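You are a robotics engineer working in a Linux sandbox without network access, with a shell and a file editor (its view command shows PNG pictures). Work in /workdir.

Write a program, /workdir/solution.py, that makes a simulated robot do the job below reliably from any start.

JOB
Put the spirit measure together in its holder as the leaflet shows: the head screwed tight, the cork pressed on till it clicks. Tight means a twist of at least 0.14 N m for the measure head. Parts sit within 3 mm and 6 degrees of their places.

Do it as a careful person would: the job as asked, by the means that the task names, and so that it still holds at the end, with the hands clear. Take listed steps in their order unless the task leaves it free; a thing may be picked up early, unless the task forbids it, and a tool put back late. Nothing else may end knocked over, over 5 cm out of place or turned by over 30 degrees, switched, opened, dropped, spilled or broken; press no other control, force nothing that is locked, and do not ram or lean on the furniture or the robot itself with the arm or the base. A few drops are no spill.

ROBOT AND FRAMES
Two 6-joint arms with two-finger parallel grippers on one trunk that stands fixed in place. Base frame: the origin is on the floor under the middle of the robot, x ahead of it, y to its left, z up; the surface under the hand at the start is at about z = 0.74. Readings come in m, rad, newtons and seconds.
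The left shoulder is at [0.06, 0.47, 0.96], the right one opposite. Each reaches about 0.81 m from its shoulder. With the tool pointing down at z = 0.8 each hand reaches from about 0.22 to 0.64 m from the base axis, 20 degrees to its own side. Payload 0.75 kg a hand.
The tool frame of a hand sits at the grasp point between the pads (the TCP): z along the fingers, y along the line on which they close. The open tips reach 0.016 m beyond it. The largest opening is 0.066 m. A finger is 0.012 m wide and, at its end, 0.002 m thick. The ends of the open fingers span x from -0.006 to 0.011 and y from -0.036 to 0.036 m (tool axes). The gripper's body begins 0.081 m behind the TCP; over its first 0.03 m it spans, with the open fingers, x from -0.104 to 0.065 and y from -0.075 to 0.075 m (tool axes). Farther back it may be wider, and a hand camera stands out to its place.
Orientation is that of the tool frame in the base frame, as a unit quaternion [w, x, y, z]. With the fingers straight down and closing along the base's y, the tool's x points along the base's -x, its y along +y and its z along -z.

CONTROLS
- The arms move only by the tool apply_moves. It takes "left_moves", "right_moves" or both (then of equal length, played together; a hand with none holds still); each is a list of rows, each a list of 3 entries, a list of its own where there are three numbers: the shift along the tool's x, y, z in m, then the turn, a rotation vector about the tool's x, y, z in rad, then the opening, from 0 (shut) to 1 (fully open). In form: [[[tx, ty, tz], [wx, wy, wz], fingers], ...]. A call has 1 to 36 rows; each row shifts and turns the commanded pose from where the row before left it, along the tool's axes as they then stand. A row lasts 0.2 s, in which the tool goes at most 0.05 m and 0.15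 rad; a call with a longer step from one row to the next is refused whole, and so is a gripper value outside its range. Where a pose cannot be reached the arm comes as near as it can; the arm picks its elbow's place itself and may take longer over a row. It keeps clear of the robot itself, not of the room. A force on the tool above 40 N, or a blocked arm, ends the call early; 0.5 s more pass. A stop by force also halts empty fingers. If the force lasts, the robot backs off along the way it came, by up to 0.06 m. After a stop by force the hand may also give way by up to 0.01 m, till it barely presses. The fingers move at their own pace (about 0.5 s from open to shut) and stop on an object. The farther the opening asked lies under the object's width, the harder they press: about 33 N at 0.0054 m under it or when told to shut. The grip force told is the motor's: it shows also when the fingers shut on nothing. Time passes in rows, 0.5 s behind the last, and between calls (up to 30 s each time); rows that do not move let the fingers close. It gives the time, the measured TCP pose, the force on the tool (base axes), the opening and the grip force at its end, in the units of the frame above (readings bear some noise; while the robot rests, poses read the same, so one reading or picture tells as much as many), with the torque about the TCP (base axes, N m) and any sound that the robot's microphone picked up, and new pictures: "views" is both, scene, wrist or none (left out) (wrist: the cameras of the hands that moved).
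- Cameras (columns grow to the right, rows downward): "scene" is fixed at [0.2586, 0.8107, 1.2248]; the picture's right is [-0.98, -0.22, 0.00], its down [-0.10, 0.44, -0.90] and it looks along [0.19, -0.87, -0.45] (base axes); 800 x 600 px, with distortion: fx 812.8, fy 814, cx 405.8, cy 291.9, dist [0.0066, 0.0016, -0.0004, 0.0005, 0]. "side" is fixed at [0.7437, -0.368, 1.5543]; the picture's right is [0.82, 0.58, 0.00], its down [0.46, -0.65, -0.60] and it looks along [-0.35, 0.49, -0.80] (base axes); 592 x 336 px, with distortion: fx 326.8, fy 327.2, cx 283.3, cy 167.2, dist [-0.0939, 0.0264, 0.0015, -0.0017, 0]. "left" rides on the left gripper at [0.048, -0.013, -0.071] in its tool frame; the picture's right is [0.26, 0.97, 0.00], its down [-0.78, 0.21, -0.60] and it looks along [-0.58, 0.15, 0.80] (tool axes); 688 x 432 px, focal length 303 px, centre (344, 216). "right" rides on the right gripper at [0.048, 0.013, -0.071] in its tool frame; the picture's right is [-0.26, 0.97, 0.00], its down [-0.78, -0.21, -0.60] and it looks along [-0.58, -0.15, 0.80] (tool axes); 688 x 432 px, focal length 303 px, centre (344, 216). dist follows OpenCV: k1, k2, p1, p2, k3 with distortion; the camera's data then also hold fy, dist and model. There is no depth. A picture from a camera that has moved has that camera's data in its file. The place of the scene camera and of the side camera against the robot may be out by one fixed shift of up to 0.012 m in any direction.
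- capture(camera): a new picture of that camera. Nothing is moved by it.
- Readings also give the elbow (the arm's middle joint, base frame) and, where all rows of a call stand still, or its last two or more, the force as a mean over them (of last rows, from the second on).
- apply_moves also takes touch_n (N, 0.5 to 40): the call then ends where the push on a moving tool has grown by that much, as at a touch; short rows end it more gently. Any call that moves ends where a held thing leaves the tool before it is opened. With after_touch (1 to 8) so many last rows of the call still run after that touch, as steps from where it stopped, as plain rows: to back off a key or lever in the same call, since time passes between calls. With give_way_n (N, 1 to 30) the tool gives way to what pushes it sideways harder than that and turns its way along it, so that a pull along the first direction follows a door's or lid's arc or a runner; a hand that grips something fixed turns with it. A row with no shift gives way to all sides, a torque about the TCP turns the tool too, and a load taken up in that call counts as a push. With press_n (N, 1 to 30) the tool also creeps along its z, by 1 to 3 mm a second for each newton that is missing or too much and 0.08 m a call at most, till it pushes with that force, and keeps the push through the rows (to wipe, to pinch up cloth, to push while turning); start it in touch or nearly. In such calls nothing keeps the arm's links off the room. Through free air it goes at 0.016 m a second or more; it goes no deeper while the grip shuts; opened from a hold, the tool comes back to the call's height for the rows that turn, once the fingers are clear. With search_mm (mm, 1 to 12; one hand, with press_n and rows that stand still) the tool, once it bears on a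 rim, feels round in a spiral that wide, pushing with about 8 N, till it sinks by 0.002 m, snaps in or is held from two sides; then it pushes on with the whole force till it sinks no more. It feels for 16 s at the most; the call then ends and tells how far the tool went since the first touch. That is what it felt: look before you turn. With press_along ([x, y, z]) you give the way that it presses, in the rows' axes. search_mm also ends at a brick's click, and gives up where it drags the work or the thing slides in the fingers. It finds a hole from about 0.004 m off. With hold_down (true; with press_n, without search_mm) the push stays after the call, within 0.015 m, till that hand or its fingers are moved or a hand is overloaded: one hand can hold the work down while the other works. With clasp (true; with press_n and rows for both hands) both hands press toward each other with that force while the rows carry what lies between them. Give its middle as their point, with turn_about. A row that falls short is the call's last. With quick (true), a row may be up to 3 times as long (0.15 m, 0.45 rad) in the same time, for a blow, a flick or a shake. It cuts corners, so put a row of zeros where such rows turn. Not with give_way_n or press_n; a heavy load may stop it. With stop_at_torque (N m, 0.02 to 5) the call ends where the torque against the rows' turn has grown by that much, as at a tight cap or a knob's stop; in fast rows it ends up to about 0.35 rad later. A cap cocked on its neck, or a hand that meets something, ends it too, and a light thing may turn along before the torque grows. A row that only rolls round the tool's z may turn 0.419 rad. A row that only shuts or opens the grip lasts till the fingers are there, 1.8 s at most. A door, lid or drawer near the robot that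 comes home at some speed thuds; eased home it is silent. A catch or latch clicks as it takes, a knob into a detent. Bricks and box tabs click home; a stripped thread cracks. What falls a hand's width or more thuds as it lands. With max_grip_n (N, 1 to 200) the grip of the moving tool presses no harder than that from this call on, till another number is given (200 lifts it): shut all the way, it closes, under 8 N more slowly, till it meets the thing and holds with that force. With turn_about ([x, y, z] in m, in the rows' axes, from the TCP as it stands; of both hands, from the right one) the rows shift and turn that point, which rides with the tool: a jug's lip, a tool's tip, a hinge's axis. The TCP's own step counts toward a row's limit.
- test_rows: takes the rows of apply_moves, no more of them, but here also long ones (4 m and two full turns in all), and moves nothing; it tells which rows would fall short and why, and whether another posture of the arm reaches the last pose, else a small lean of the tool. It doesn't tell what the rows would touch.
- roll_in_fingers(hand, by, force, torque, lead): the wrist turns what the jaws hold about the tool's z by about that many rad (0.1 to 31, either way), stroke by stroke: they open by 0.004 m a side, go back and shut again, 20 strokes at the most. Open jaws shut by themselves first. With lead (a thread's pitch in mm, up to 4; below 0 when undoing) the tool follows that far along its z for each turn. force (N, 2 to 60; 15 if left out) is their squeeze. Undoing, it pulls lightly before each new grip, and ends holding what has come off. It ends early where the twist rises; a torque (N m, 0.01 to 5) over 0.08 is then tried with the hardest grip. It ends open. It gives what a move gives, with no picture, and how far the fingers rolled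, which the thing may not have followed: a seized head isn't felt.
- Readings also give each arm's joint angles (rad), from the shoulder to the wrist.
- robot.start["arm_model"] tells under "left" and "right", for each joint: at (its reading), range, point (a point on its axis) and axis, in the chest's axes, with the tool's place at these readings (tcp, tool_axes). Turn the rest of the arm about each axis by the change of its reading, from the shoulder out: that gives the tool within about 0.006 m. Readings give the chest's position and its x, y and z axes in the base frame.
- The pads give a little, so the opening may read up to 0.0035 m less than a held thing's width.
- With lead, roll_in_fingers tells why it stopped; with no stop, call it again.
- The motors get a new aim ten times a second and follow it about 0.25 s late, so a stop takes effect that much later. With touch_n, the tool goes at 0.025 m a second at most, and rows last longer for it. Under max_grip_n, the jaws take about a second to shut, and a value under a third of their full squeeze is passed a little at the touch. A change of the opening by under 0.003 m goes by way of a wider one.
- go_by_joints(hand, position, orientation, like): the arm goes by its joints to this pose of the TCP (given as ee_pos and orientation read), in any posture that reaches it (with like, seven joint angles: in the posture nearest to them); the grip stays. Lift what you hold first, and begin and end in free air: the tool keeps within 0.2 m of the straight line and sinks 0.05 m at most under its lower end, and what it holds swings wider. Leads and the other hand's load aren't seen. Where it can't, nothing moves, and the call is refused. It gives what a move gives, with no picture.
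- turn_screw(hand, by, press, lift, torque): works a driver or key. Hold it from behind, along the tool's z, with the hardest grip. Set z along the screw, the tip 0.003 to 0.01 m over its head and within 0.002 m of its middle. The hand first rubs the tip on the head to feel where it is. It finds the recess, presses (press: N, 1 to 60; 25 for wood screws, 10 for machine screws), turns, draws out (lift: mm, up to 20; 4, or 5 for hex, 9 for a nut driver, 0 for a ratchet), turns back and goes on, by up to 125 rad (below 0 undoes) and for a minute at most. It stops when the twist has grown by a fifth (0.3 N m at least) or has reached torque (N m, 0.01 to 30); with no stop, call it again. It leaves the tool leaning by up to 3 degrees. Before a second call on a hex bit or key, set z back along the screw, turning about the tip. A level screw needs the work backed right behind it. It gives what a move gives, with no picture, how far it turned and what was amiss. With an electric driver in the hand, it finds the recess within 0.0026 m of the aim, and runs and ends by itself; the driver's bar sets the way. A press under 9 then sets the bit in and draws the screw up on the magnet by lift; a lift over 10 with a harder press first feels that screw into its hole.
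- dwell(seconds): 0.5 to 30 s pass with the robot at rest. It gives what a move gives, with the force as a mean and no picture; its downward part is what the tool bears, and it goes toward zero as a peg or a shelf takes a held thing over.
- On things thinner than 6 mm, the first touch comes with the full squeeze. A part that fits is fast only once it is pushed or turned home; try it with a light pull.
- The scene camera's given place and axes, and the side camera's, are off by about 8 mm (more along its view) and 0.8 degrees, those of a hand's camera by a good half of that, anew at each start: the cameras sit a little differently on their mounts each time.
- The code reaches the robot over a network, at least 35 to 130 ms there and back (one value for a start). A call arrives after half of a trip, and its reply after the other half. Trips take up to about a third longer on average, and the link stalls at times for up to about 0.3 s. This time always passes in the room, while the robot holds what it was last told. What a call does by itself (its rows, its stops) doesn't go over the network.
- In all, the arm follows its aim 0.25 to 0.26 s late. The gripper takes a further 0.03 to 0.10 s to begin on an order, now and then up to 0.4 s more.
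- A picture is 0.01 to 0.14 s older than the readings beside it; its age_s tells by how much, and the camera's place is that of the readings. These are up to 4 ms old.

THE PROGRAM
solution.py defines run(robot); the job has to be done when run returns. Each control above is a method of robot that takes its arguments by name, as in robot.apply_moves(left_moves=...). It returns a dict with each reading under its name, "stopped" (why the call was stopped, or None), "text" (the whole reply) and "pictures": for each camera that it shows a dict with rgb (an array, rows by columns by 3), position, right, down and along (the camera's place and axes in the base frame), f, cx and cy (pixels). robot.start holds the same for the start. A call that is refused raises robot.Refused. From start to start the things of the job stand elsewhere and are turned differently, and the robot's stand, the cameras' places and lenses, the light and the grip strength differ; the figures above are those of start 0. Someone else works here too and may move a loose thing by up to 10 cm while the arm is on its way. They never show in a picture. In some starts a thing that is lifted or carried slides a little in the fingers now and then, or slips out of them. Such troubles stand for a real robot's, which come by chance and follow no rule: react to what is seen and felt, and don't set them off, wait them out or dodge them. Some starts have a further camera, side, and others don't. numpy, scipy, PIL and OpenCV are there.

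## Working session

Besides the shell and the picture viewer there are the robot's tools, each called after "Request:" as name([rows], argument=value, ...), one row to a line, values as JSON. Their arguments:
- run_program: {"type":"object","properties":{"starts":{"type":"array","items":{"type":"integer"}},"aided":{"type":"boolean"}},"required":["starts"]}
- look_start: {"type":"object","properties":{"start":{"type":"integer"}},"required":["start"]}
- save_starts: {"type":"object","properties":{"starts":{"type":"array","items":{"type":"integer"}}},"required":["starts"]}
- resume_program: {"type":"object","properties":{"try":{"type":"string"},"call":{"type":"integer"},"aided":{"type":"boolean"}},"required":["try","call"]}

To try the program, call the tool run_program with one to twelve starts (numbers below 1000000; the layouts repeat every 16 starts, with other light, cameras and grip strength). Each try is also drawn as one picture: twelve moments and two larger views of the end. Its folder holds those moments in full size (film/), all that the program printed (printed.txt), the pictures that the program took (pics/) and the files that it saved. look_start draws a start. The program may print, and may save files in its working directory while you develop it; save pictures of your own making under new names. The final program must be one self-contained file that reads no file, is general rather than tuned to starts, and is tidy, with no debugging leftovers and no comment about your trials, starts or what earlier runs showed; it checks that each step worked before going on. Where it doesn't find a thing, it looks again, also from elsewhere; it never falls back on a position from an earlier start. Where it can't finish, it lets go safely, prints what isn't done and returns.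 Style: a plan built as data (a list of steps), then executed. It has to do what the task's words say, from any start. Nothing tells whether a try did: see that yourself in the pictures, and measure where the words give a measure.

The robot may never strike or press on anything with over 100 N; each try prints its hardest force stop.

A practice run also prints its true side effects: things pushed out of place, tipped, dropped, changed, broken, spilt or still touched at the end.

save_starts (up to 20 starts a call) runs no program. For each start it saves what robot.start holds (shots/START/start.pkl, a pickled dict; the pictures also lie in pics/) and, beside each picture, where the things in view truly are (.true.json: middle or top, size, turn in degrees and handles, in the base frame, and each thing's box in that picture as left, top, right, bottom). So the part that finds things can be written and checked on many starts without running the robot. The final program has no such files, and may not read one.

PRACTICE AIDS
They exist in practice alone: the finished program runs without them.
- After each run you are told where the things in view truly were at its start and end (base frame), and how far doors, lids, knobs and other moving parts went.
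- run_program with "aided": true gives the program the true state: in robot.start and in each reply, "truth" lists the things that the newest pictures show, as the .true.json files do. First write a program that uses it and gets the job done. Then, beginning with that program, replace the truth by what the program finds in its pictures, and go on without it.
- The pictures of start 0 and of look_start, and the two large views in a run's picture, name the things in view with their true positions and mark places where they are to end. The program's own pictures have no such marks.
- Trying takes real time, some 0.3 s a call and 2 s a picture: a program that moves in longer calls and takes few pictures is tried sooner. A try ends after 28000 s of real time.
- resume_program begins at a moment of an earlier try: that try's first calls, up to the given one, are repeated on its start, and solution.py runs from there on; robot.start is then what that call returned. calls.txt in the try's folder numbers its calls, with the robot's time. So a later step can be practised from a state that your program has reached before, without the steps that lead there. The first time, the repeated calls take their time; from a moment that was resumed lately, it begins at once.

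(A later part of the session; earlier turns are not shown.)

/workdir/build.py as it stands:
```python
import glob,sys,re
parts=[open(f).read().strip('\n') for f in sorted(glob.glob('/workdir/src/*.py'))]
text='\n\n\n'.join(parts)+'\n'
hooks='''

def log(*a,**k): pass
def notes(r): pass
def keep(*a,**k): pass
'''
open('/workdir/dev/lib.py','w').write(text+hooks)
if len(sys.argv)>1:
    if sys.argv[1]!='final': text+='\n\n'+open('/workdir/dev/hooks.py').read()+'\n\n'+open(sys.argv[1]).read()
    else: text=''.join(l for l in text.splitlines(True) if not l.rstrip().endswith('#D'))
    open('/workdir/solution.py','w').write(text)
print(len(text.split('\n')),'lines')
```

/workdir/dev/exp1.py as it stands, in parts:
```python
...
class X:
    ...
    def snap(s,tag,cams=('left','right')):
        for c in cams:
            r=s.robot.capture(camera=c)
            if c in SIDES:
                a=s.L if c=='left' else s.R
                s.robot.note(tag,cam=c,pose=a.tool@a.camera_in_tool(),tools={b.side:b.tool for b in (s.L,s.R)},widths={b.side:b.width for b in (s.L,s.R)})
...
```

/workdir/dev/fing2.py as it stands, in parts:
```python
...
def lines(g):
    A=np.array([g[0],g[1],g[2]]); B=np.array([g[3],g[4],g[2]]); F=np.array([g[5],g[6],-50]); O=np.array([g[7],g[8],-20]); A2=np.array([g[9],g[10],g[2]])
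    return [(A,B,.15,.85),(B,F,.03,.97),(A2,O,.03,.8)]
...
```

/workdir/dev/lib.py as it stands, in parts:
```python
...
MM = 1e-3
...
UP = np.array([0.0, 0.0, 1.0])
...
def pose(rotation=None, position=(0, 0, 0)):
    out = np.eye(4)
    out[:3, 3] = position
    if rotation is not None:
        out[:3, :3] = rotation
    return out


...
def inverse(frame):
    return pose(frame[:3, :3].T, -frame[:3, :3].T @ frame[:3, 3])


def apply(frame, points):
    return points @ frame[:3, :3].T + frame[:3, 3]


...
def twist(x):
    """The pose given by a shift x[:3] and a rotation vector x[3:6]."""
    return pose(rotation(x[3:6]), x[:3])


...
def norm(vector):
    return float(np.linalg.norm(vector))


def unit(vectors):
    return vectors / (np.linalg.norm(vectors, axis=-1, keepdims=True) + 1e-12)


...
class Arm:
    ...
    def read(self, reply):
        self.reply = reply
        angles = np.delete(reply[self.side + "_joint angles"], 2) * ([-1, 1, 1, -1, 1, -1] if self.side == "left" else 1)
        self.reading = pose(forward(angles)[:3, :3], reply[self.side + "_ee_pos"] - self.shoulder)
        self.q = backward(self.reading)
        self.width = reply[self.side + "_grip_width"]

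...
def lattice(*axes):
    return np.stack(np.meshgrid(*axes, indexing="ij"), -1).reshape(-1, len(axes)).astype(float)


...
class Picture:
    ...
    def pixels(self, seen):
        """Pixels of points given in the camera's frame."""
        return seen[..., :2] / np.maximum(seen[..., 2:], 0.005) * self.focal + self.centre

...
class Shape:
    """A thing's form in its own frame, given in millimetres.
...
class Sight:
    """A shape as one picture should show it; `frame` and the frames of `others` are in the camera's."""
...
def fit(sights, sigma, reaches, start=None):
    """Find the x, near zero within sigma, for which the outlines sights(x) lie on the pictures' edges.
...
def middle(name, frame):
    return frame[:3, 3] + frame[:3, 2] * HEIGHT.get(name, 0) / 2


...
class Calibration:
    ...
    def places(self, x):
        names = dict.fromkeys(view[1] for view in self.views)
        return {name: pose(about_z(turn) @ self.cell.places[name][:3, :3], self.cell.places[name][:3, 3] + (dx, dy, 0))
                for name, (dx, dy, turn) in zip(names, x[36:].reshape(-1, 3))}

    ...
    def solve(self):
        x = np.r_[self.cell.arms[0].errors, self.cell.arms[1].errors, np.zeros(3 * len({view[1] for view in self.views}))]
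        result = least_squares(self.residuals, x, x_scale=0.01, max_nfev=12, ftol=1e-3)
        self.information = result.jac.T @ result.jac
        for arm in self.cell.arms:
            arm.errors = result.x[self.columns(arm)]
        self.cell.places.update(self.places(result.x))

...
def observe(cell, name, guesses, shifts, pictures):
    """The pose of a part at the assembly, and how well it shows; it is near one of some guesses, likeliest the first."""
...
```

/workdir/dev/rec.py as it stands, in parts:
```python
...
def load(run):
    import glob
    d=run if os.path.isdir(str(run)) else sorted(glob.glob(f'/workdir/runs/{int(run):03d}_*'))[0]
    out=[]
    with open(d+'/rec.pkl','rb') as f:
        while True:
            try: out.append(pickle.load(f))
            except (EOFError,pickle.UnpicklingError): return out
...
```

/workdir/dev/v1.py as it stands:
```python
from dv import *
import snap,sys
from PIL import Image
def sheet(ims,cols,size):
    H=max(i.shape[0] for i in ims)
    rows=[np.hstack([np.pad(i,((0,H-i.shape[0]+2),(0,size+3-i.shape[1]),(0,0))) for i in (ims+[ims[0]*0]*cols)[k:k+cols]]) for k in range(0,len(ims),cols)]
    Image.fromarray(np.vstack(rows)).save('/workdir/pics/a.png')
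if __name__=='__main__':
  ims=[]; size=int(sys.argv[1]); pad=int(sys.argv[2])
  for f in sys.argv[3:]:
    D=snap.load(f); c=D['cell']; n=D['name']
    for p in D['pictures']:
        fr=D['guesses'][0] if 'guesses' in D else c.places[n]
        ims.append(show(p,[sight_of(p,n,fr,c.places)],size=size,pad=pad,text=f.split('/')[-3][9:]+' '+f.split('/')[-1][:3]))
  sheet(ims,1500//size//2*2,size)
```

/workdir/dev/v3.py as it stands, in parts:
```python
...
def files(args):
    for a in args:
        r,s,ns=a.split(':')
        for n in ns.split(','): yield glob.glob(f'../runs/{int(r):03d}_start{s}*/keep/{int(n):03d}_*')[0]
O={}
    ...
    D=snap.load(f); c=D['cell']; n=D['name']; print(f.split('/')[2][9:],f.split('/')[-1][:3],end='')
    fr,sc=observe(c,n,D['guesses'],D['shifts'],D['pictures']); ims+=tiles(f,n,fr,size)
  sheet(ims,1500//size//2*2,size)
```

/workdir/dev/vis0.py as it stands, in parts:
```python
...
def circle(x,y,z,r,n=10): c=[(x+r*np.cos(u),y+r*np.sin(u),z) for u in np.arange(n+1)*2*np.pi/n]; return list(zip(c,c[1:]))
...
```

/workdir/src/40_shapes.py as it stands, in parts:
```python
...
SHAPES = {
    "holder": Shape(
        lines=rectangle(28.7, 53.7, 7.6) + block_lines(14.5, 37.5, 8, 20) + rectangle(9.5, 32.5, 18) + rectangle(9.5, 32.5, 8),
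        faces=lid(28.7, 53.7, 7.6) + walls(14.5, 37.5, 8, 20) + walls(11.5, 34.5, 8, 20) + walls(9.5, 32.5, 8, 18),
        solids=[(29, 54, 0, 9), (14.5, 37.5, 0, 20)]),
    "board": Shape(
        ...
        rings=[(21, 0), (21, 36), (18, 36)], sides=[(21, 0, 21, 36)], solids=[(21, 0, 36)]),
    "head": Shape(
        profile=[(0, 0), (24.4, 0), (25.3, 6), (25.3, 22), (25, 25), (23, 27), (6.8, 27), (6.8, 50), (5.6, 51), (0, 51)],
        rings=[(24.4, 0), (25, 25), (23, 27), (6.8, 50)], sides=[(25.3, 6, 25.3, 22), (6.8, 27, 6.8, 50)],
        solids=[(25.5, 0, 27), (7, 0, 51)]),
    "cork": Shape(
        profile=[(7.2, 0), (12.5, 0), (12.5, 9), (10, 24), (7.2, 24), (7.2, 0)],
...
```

View /workdir/pics/a.png

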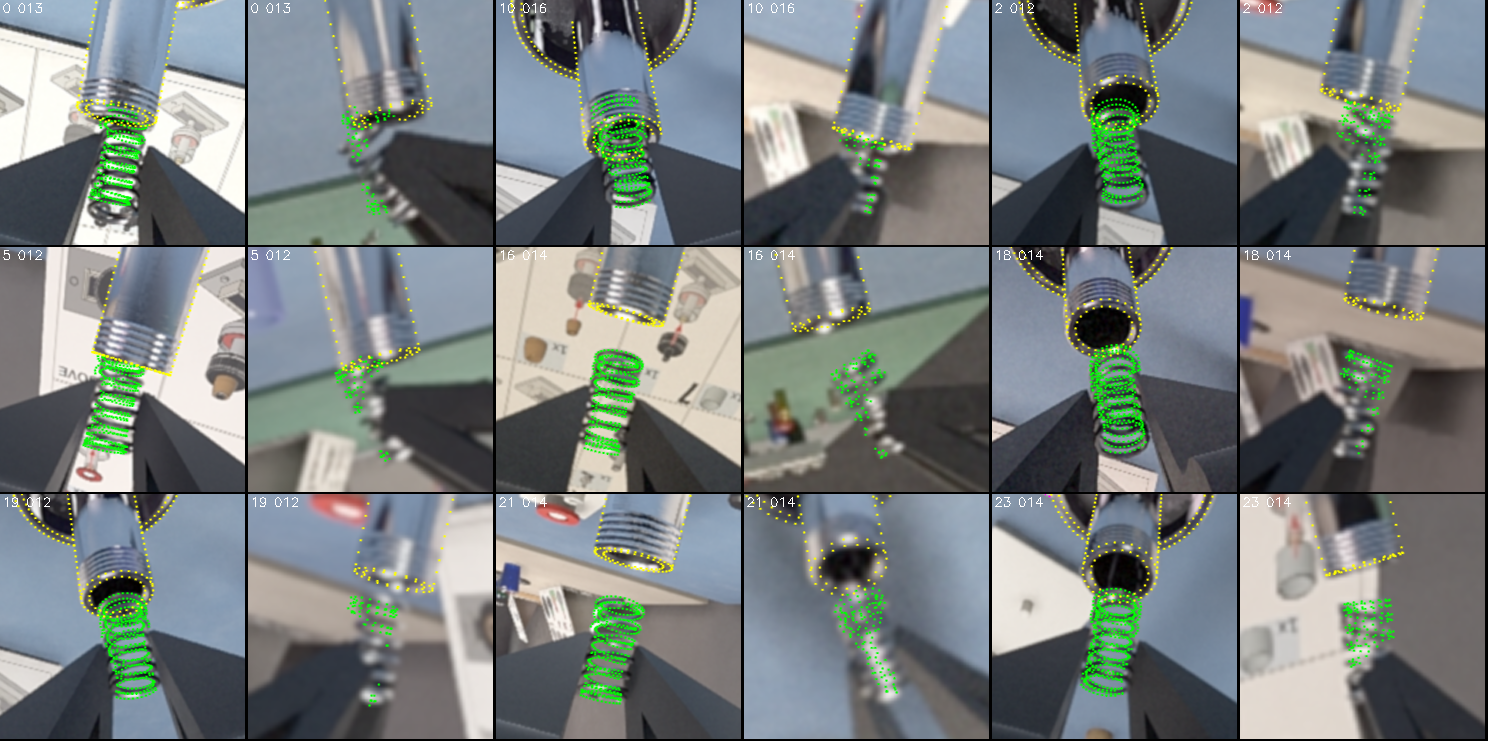

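```bash
cd /workdir/dev; for n in plunger chamber head cork body; do echo $n; python v4.py $n 3 245 '02[01]_*' '013_*'| head -7; done 2>&1 | cut -c1-150; echo seal; python v4.py seal 4 370 '02[01]_*'
```

```text
plunger
020_start0 -1.4,0.6,-3.4 p0.00 r0.00 s0.63 | 0.9,-1.8,-2.0 p-0.01 r0.01 s0.63 | -2.0,1.1,-2.3 p0.00 r0.00 s0.59  [0.1 0.4] 0.3s
020_start10 2.7,-1.9,0.4 p-0.01 r0.01 s0.61 | -1.5,-3.2,4.5 p-0.01 r0.02 s0.47 | -0.9,-0.8,-1.4 p0.02 r0.01 s0.30  [ 1.6 -1.4] 0.3s
020_start2 0.6,-0.3,1.0 p-0.00 r-0.01 s0.65 | 0.6,0.1,1.2 p-0.00 r-0.01 s0.58 | 0.5,-0.4,0.8 p0.00 r-0.01 s0.47  [ 1.8 -0.2] 0.3s
020_start5 1.7,-1.4,0.3 p-0.00 r0.02 s0.62 | 2.0,-1.2,-0.2 p-0.00 r0.00 s0.57 | 0.7,-1.2,0.5 p0.06 r0.01 s0.53  [ 2.6 -0.1] 0.3s
021_start16 0.6,-0.9,-2.4 p-0.01 r-0.01 s0.61 | 1.1,-0.1,-1.1 p-0.01 r-0.00 s0.66 | 1.4,0.2,-1.7 p-0.01 r-0.00 s0.59  [ 1.4 -1.6] 0.3s
021_start21 0.5,-0.3,1.8 p-0.01 r0.01 s0.69 | 0.6,0.0,1.4 p0.00 r0.01 s0.64 | 0.6,0.2,1.2 p0.00 r0.01 s0.65  [ 1.4 -1.8] 0.3s
021_start23 1.9,-0.8,0.1 p-0.05 r0.01 s0.58 | 1.6,-1.0,-0.5 p-0.00 r0.01 s0.57 | 0.2,-0.8,-1.2 p0.05 r0.00 s0.57  [0.6 1.7] 0.3s
chamber
021_start21 -0.4,0.6,-0.2 p-0.01 r0.00 s0.56 | -0.2,0.3,-0.5 p-0.01 r-0.00 s0.50 | 0.7,-1.9,-4.5 p0.00 r-0.00 s0.13  [-0.3 -0. ] 0.6s
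021_start23 -1.1,0.0,2.5 p0.00 r0.01 s0.63 | -1.1,-0.2,2.2 p0.00 r0.01 s0.59 | -4.1,0.5,3.5 p0.14 r-0.01 s0.57  [ 0.2 -0.4] 0.6s
013_start7 -0.8,0.7,1.2 p-0.01 r0.01 s0.62 | -0.9,0.6,1.6 p-0.01 r0.01 s0.64 | -0.8,0.9,1.8 p-0.01 r0.00 s0.59  [ 1.  -0.2] 0.5s
head
021_start23 0.5,0.1,-0.5 p-0.01 r0.01 s0.55 | -1.5,0.1,0.4 p0.01 r0.00 s0.50 | 0.6,-0.1,0.4 p-0.02 r0.01 s0.50  [1.1 6.8] 0.6s
013_start7 -3.9,-0.2,-0.6 p0.02 r0.00 s0.48 | -4.8,-0.3,-0.9 p0.01 r-0.00 s0.52 | -4.6,0.0,-1.0 p0.01 r0.00 s0.50  [0.2 5.4] 0.6s
cork
021_start23 -0.0,-1.1,4.3 p0.01 r0.01 s0.84 | -1.7,-1.5,2.1 p-0.01 r0.01 s0.74 | -2.6,-0.1,3.2 p-0.01 r-0.02 s0.61  [1.2 1.5] 0.4s
body
020_start0 0.1,0.4,0.5 p0.01 r-0.01 s0.60 | -0.0,-0.0,0.7 p0.00 r0.00 s0.62 | -0.3,-0.2,0.3 p0.00 r-0.00 s0.53  [-0.4 -0.5] 0.6s
020_start10 -0.3,-0.0,0.8 p-0.01 r-0.00 s0.57 | -0.4,-0.9,0.7 p0.01 r0.00 s0.57 | -0.3,-0.6,2.6 p-0.01 r-0.01 s0.46  [1.2 0.3] 0.5s
020_start2 0.8,-0.2,-0.2 p-0.01 r-0.00 s0.50 | -2.2,0.4,0.2 p0.04 r0.00 s0.44  [1.2 0.3] 0.6s
020_start5 -0.1,-0.0,0.1 p-0.01 r-0.00 s0.46 | -1.0,-0.4,0.6 p-0.01 r-0.00 s0.43  [1.2 0.3] 0.6s
021_start16 -1.3,-0.5,-4.0 p0.00 r0.00 s0.54 | -1.7,0.6,-3.5 p0.00 r-0.01 s0.56 | -1.7,0.3,-3.9 p0.00 r-0.01 s0.56  [-0.1  3.2] 0.6s
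021_start18 -1.3,0.2,0.6 p0.00 r-0.00 s0.48 | -1.3,-0.1,0.5 p0.00 r-0.00 s0.46 | -1.3,0.0,0.4 p0.00 r-0.00 s0.48  [1.2 1.9] 0.6s
021_start19 1.5,-2.5,1.6 p-0.05 r0.01 s0.50 | 1.6,-2.2,1.5 p-0.04 r0.01 s0.47 | -0.0,-1.8,1.4 p-0.02 r0.00 s0.46  [0.5 1.2] 0.6s
seal
020_start0 -3.5,0.6,-0.4 p-0.09 r0.01 s0.66 | -2.8,0.3,0.1 p-0.07 r0.01 s0.58 | -3.1,0.5,0.3 p-0.07 r0.01 s0.70 | -3.6,-0.1,0.2 p-0.08 r0.01 s0.64  [2.6 3.5] 0.4s
020_start10 2.3,-0.4,2.4 p-0.02 r0.01 s0.49 | 2.8,-0.2,2.0 p-0.01 r0.01 s0.55 | 2.8,-0.3,5.9 p-0.38 r0.04 s0.55 | 2.8,0.2,4.8 p-0.35 r0.00 s0.34  [0.9 1.6] 0.4s
020_start2 -0.3,-0.4,4.3 p-0.02 r-0.00 s0.57 | 0.2,-0.6,4.3 p-0.02 r-0.01 s0.60 | -1.9,0.0,8.7 p-0.32 r0.00 s0.35 | 2.8,0.1,3.6 p-0.31 r-0.00 s0.27  [ 2.3 -1. ] 0.4s
020_start5 -1.5,0.2,5.2 p-0.01 r-0.06 s0.43 | -1.4,0.2,5.2 p-0.01 r-0.07 s0.46 | -0.1,0.2,-0.5 p0.01 r0.01 s0.11 | -0.4,0.4,0.6 p-0.02 r0.01 s0.13  [ 1.5 -0. ] 0.4s
021_start21 0.2,0.0,4.7 p-0.03 r0.01 s0.40 | 0.1,-0.3,4.7 p-0.02 r0.00 s0.50 | -0.3,-0.3,5.3 p0.00 r0.00 s0.55 | -0.7,-0.5,4.0 p-0.08 r0.01 s0.45  [3.5 2.6] 0.3s
021_start23 -1.1,0.2,2.9 p-0.01 r-0.01 s0.62 | -1.2,-0.3,3.1 p-0.03 r-0.01 s0.61 | -1.9,-0.3,2.4 p-0.03 r-0.02 s0.65 | -1.5,-0.7,3.1 p-0.03 r-0.02 s0.62  [5.4 1.5] 0.4s
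```

View /workdir/pics/a.png

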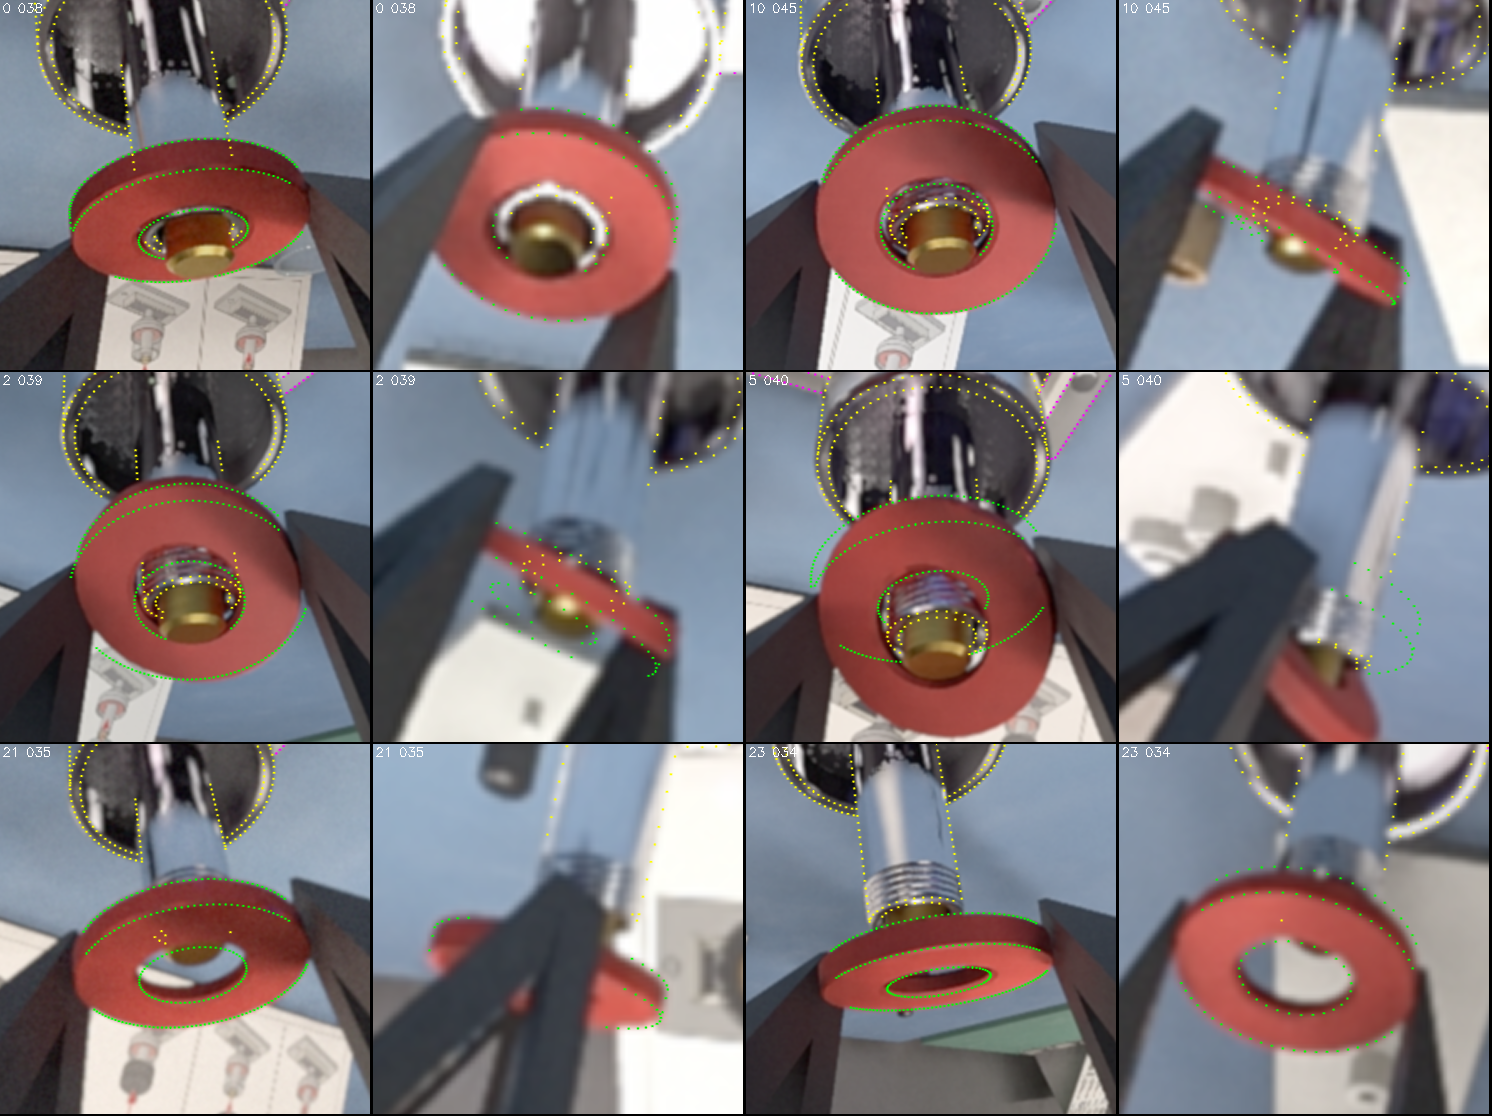

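```bash
cd /workdir/dev; ls ../runs/013_start7/keep | grep -E "head" | paste -sd' '; python v3.py 370 21:23:48,52,58,41 | cut -c1-200
```

```text
047_sight_up_head.pkl 048_sight_up_head.pkl 049_observe_head.pkl 050_observe_head.pkl 051_observe_head.pkl 052_observe_head.pkl 053_observe_head.pkl 054_observe_head.pkl
23 048  anchors 11/14 47/99 0/0 25/66 sway [ 0.2 -0.2 -0.  -0.1  0.3 -0. ] | head 116/229 43/63 moved [ 0.3 -0.4 -0.5] axis [0.   0.01] size [0.1 7.8]
23 052  anchors 35/53 40/101 0/0 20/47 sway [ 0.3  0.  -0.   0.7  1.1  0.5] | head 113/190 69/112 moved [-0.1  1.2  0.7] axis [ 0.01 -0.  ] size [-0.1  5.6]
23 058  anchors 0/0 0/0 33/158 1/5 1/7 46/120 sway [-0.5  0.   0.  -2.7 -4.   0.2] | cork 122/130 37/39 moved [ 0.6 -0.8  4.3] axis [-0.01  0.03] size [1.  2.3]
23 041  anchors 87/108 70/181 0/0 23/73 sway [-0.1 -0.  -0.  -1.2 -0.7 -1.1] | chamber 172/257 60/101 moved [-0.6  0.1  0.2] axis [0. 0.] size [ 0.8 -0.9]
```

View /workdir/pics/a.png

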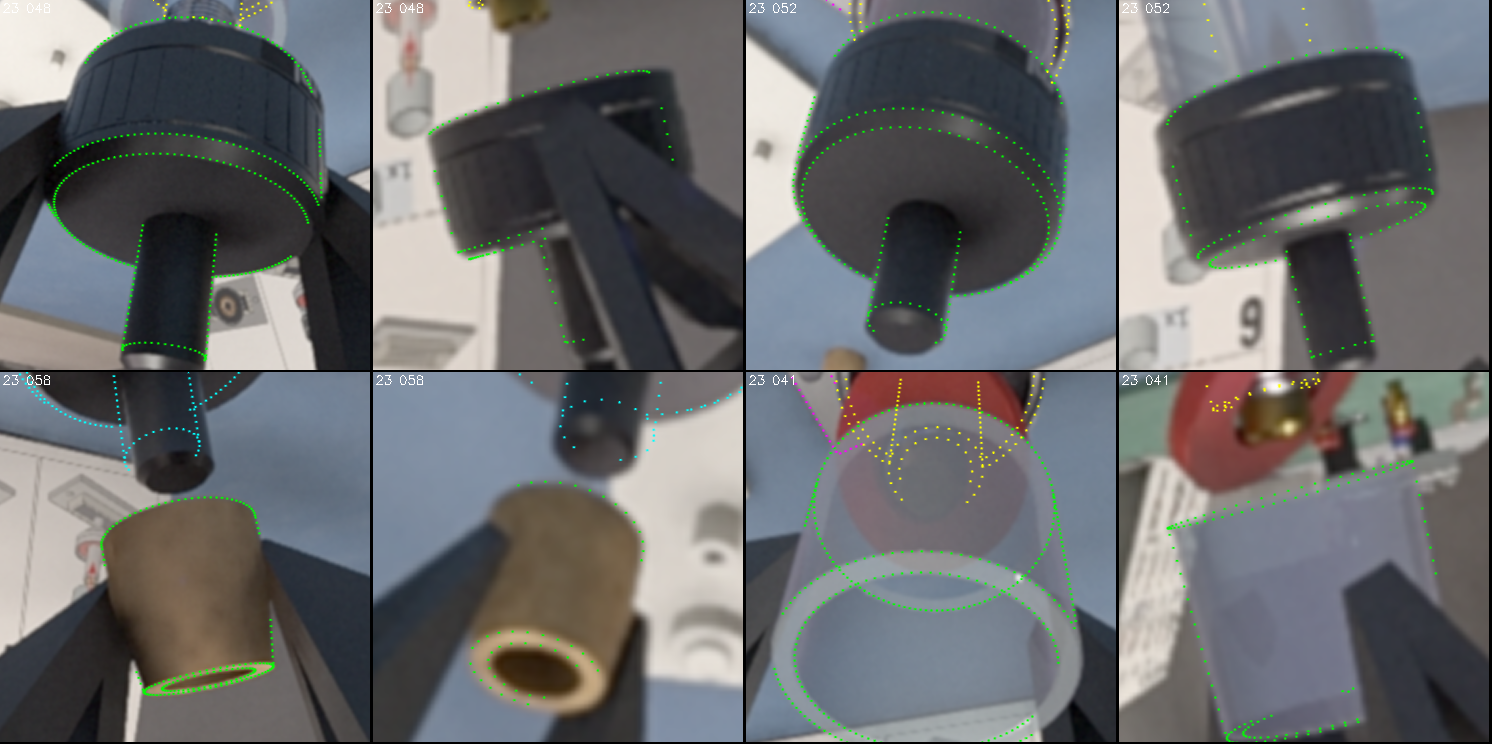

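```bash
cd /workdir/dev; cat > v5.py <<'E'
from v3 import *
ims=[]; n=sys.argv[1]; R=float(sys.argv[2]); H=float(sys.argv[3]); step=2*R/490
for a in sys.argv[4:]:
    f=list(files([a[:-2]]))[0]; D=snap.load(f); c=D['cell']
    if 'guesses' in D: fr,sc=observe(c,n,D['guesses'],D['shifts'],D['pictures']); p=O['overlay'][int(a[-1])].picture
    else: fr=c.places[n]; p=D['pictures'][0]
    eye=p.pose[:3,3]; side=unit(np.cross(fr[:3,2],eye-fr[:3,3])); zs=np.arange(H,-6,-step); xs=np.arange(-R,R,step)[:490]; g=lattice(zs,xs)*MM
    P=fr[:3,3]+g[:,:1]*fr[:3,2]+g[:,1:]*side; u=p.pixels(apply(inverse(p.pose),P)).reshape(len(zs),len(xs),2).astype(np.float32)
    im=cv2.remap(p.image,u,None,cv2.INTER_CUBIC); im=(255*(np.clip(im,0,255)/255)**.55).astype(np.uint8)
    for z in range(0,int(H),5):
        for x in range(-int(R//5*5),int(R)+1,5): cv2.circle(im,(round((x+R)/step),round((H-z)/step)),1+(x==0 or z==0),(255,0,0),-1)
    cv2.putText(im,f'elev {np.degrees(np.arcsin(unit(eye-middle(n,fr))[2])):.0f} d {norm(eye-middle(n,fr)):.3f}',(20,14),0,.45,(255,255,0)); ims.append(im)
sheet(ims,3,490)
E
python v5.py head 33 58 21:23:52:1 21:23:48:1 13:7:54:1 13:7:54:0 13:7:50:1 21:23:46:0
```

```text
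(no output)
```

View /workdir/pics/a.png

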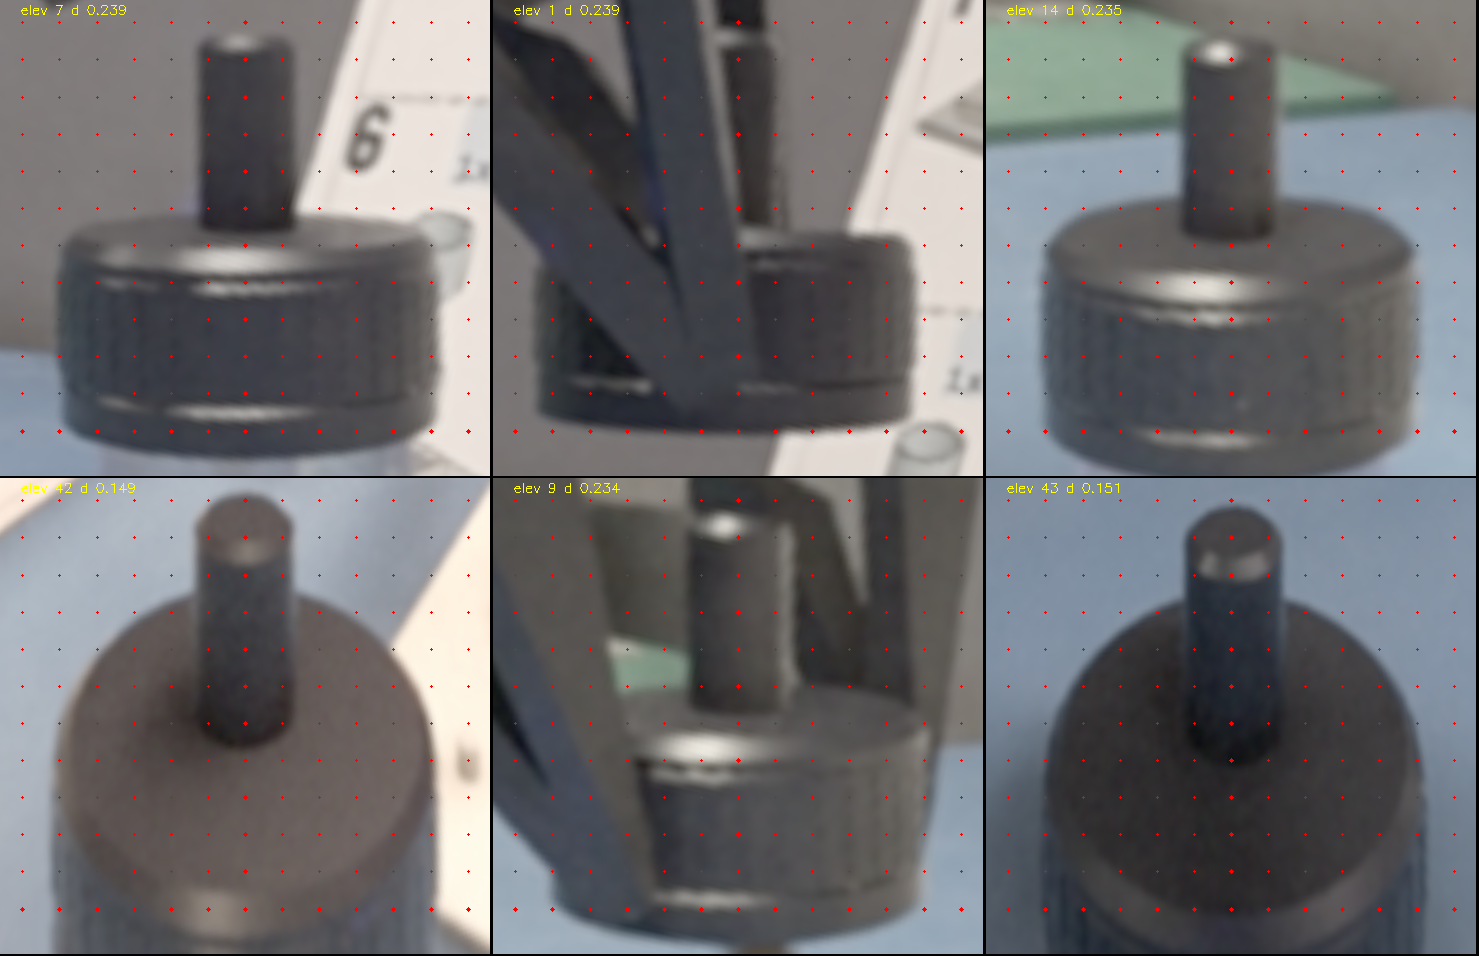

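```bash
cd /workdir; python - <<'E'
p='src/40_shapes.py'; s=open(p).read()
a=s.index('    "head": Shape('); b=s.index('    "cork": Shape(')
s=s[:a]+'''    "head": Shape(
        profile=[(0, 0), (25, 0), (25.3, 6), (25.3, 21), (25, 24), (23, 26), (6.5, 26), (6.5, 49.5), (5, 51), (0, 51)],
        rings=[(25, 0), (25, 24), (23, 26), (6.5, 49.5), (5, 51)], sides=[(25.5, 6, 25.5, 21), (6.5, 26, 6.5, 49.5)],
        solids=[(25.5, 0, 26), (6.5, 0, 51)]),
'''+s[b:]
open(p,'w').write(s)
E
python build.py; cd dev; cat > cal.py <<'E'
from v3 import *
def calibrate(n,most=3):
    obs=[]
    for d in sorted(glob.glob('../runs/02[01]_*')+glob.glob('../runs/013_*')):
        for f in sorted(glob.glob(d+f'/keep/*observe_{n}*'))[:(2 if n in('seal','plunger','body') else 6)]:
            D=snap.load(f); fr,sc=observe(D['cell'],n,D['guesses'],D['shifts'],D['pictures'])
            if sc>.42: obs.append((fr,[s.picture for s in O['overlay']],[s.others for s in O['overlay']]))
    S=SHAPES[n]; E=[]
    for kind in ('rings','sides'):
        for row in getattr(S,kind):
            e=copy.copy(S); e.rings=e.rings[:0]; e.sides=e.sides[:0]; e.lines=e.lines[:0]; setattr(e,kind,row[None]); E.append((kind,row,e))
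    if len(S.lines): e=copy.copy(S); e.rings=e.rings[:0]; e.sides=e.sides[:0]; E.append(('lines',np.array([1.,0]),e))
    m=2*len(E); H=np.zeros((m,m)); g=np.zeros(m); p=np.zeros(m); X=[np.zeros(6) for _ in obs]
    for it,reach in enumerate((3,3,2,2,2)):
        H=np.diag([1/.001**2]*m); g=-H@p
        for k,(fr,views,others) in enumerate(obs):
            def sights(x):
                out=[]
                for v,o in zip(views,others):
                    for j,(kind,row,e) in enumerate(E):
                        dr,dz=(p+x[6:])[2*j:2*j+2]; M=pose(np.diag([1+dr/row[0]]*2+[1]),UP*dz*(kind=='rings'))
                        s=Sight(v,e,inverse(v.pose)@fr@twist(x[:6])@M,o)
                        if kind!='sides' or norm((inverse(fr)@v.pose)[:2,3])>.03: out.append(s)
                return out
            x0=np.r_[X[k],np.zeros(m)]; sig=np.array([.003]*3+[.03]*3+[.002]*m)
            x,I,t=fit(sights,sig,[reach],x0); X[k]=x[:6]
            Hk=np.linalg.inv(np.linalg.inv(I)[6:,6:]); gk=Hk@x[6:]; H+=Hk-np.eye(m)/.002**2; g+=gk
        p=p+np.linalg.solve(H,g)
    print(n,len(obs),' '.join((f'R({(r[0]+p[2*j])*1e3:.2f},{(r[1]+p[2*j+1])*1e3:.2f})' if k=='rings' else f'S{(r[0]+p[2*j])*1e3:.2f}')+f'[{r[0]*1e3:.1f},{r[1]*1e3:.1f}]' for j,(k,r,e) in enumerate(E) if k!='lines'))
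for n in sys.argv[1:]: calibrate(n)
E
time python cal.py seal head chamber cork plunger body
```

```text
1692 lines
seal 17 R(20.45,0.62)[21.0,0.0] R(20.69,5.01)[21.0,5.0] R(9.69,4.37)[9.8,5.0] S20.55[21.0,0.0]
head 11 R(25.04,1.02)[25.0,0.0] R(25.01,23.35)[25.0,24.0] R(23.17,25.48)[23.0,26.0] R(6.74,49.61)[6.5,49.5] R(5.25,51.27)[5.0,51.0] S25.42[25.5,6.0] S6.75[6.5,26.0]
chamber 13 R(20.96,0.29)[21.0,0.0] R(20.93,35.80)[21.0,36.0] R(17.70,35.74)[18.0,36.0] S21.02[21.0,0.0]
cork 3 R(12.14,0.21)[12.5,0.0] R(9.75,23.88)[10.0,24.0] R(6.82,23.96)[7.2,24.0] S12.27[12.5,0.0] S12.26[12.5,9.0]
plunger 19 R(2.45,0.21)[2.6,0.0] R(5.77,14.09)[5.8,14.0] R(4.95,45.24)[5.6,45.7] S2.74[2.6,0.0] S5.86[5.8,14.0]
body 28 R(24.23,40.33)[24.0,40.0] R(24.03,54.91)[24.0,56.0] R(22.60,55.29)[21.7,56.0] R(8.91,93.52)[9.0,94.0] R(7.65,93.69)[7.0,94.0] S24.15[24.0,40.0] S8.99[9.0,56.0]
real	0m51.123s
user	0m50.771s
sys	0m0.558s
```

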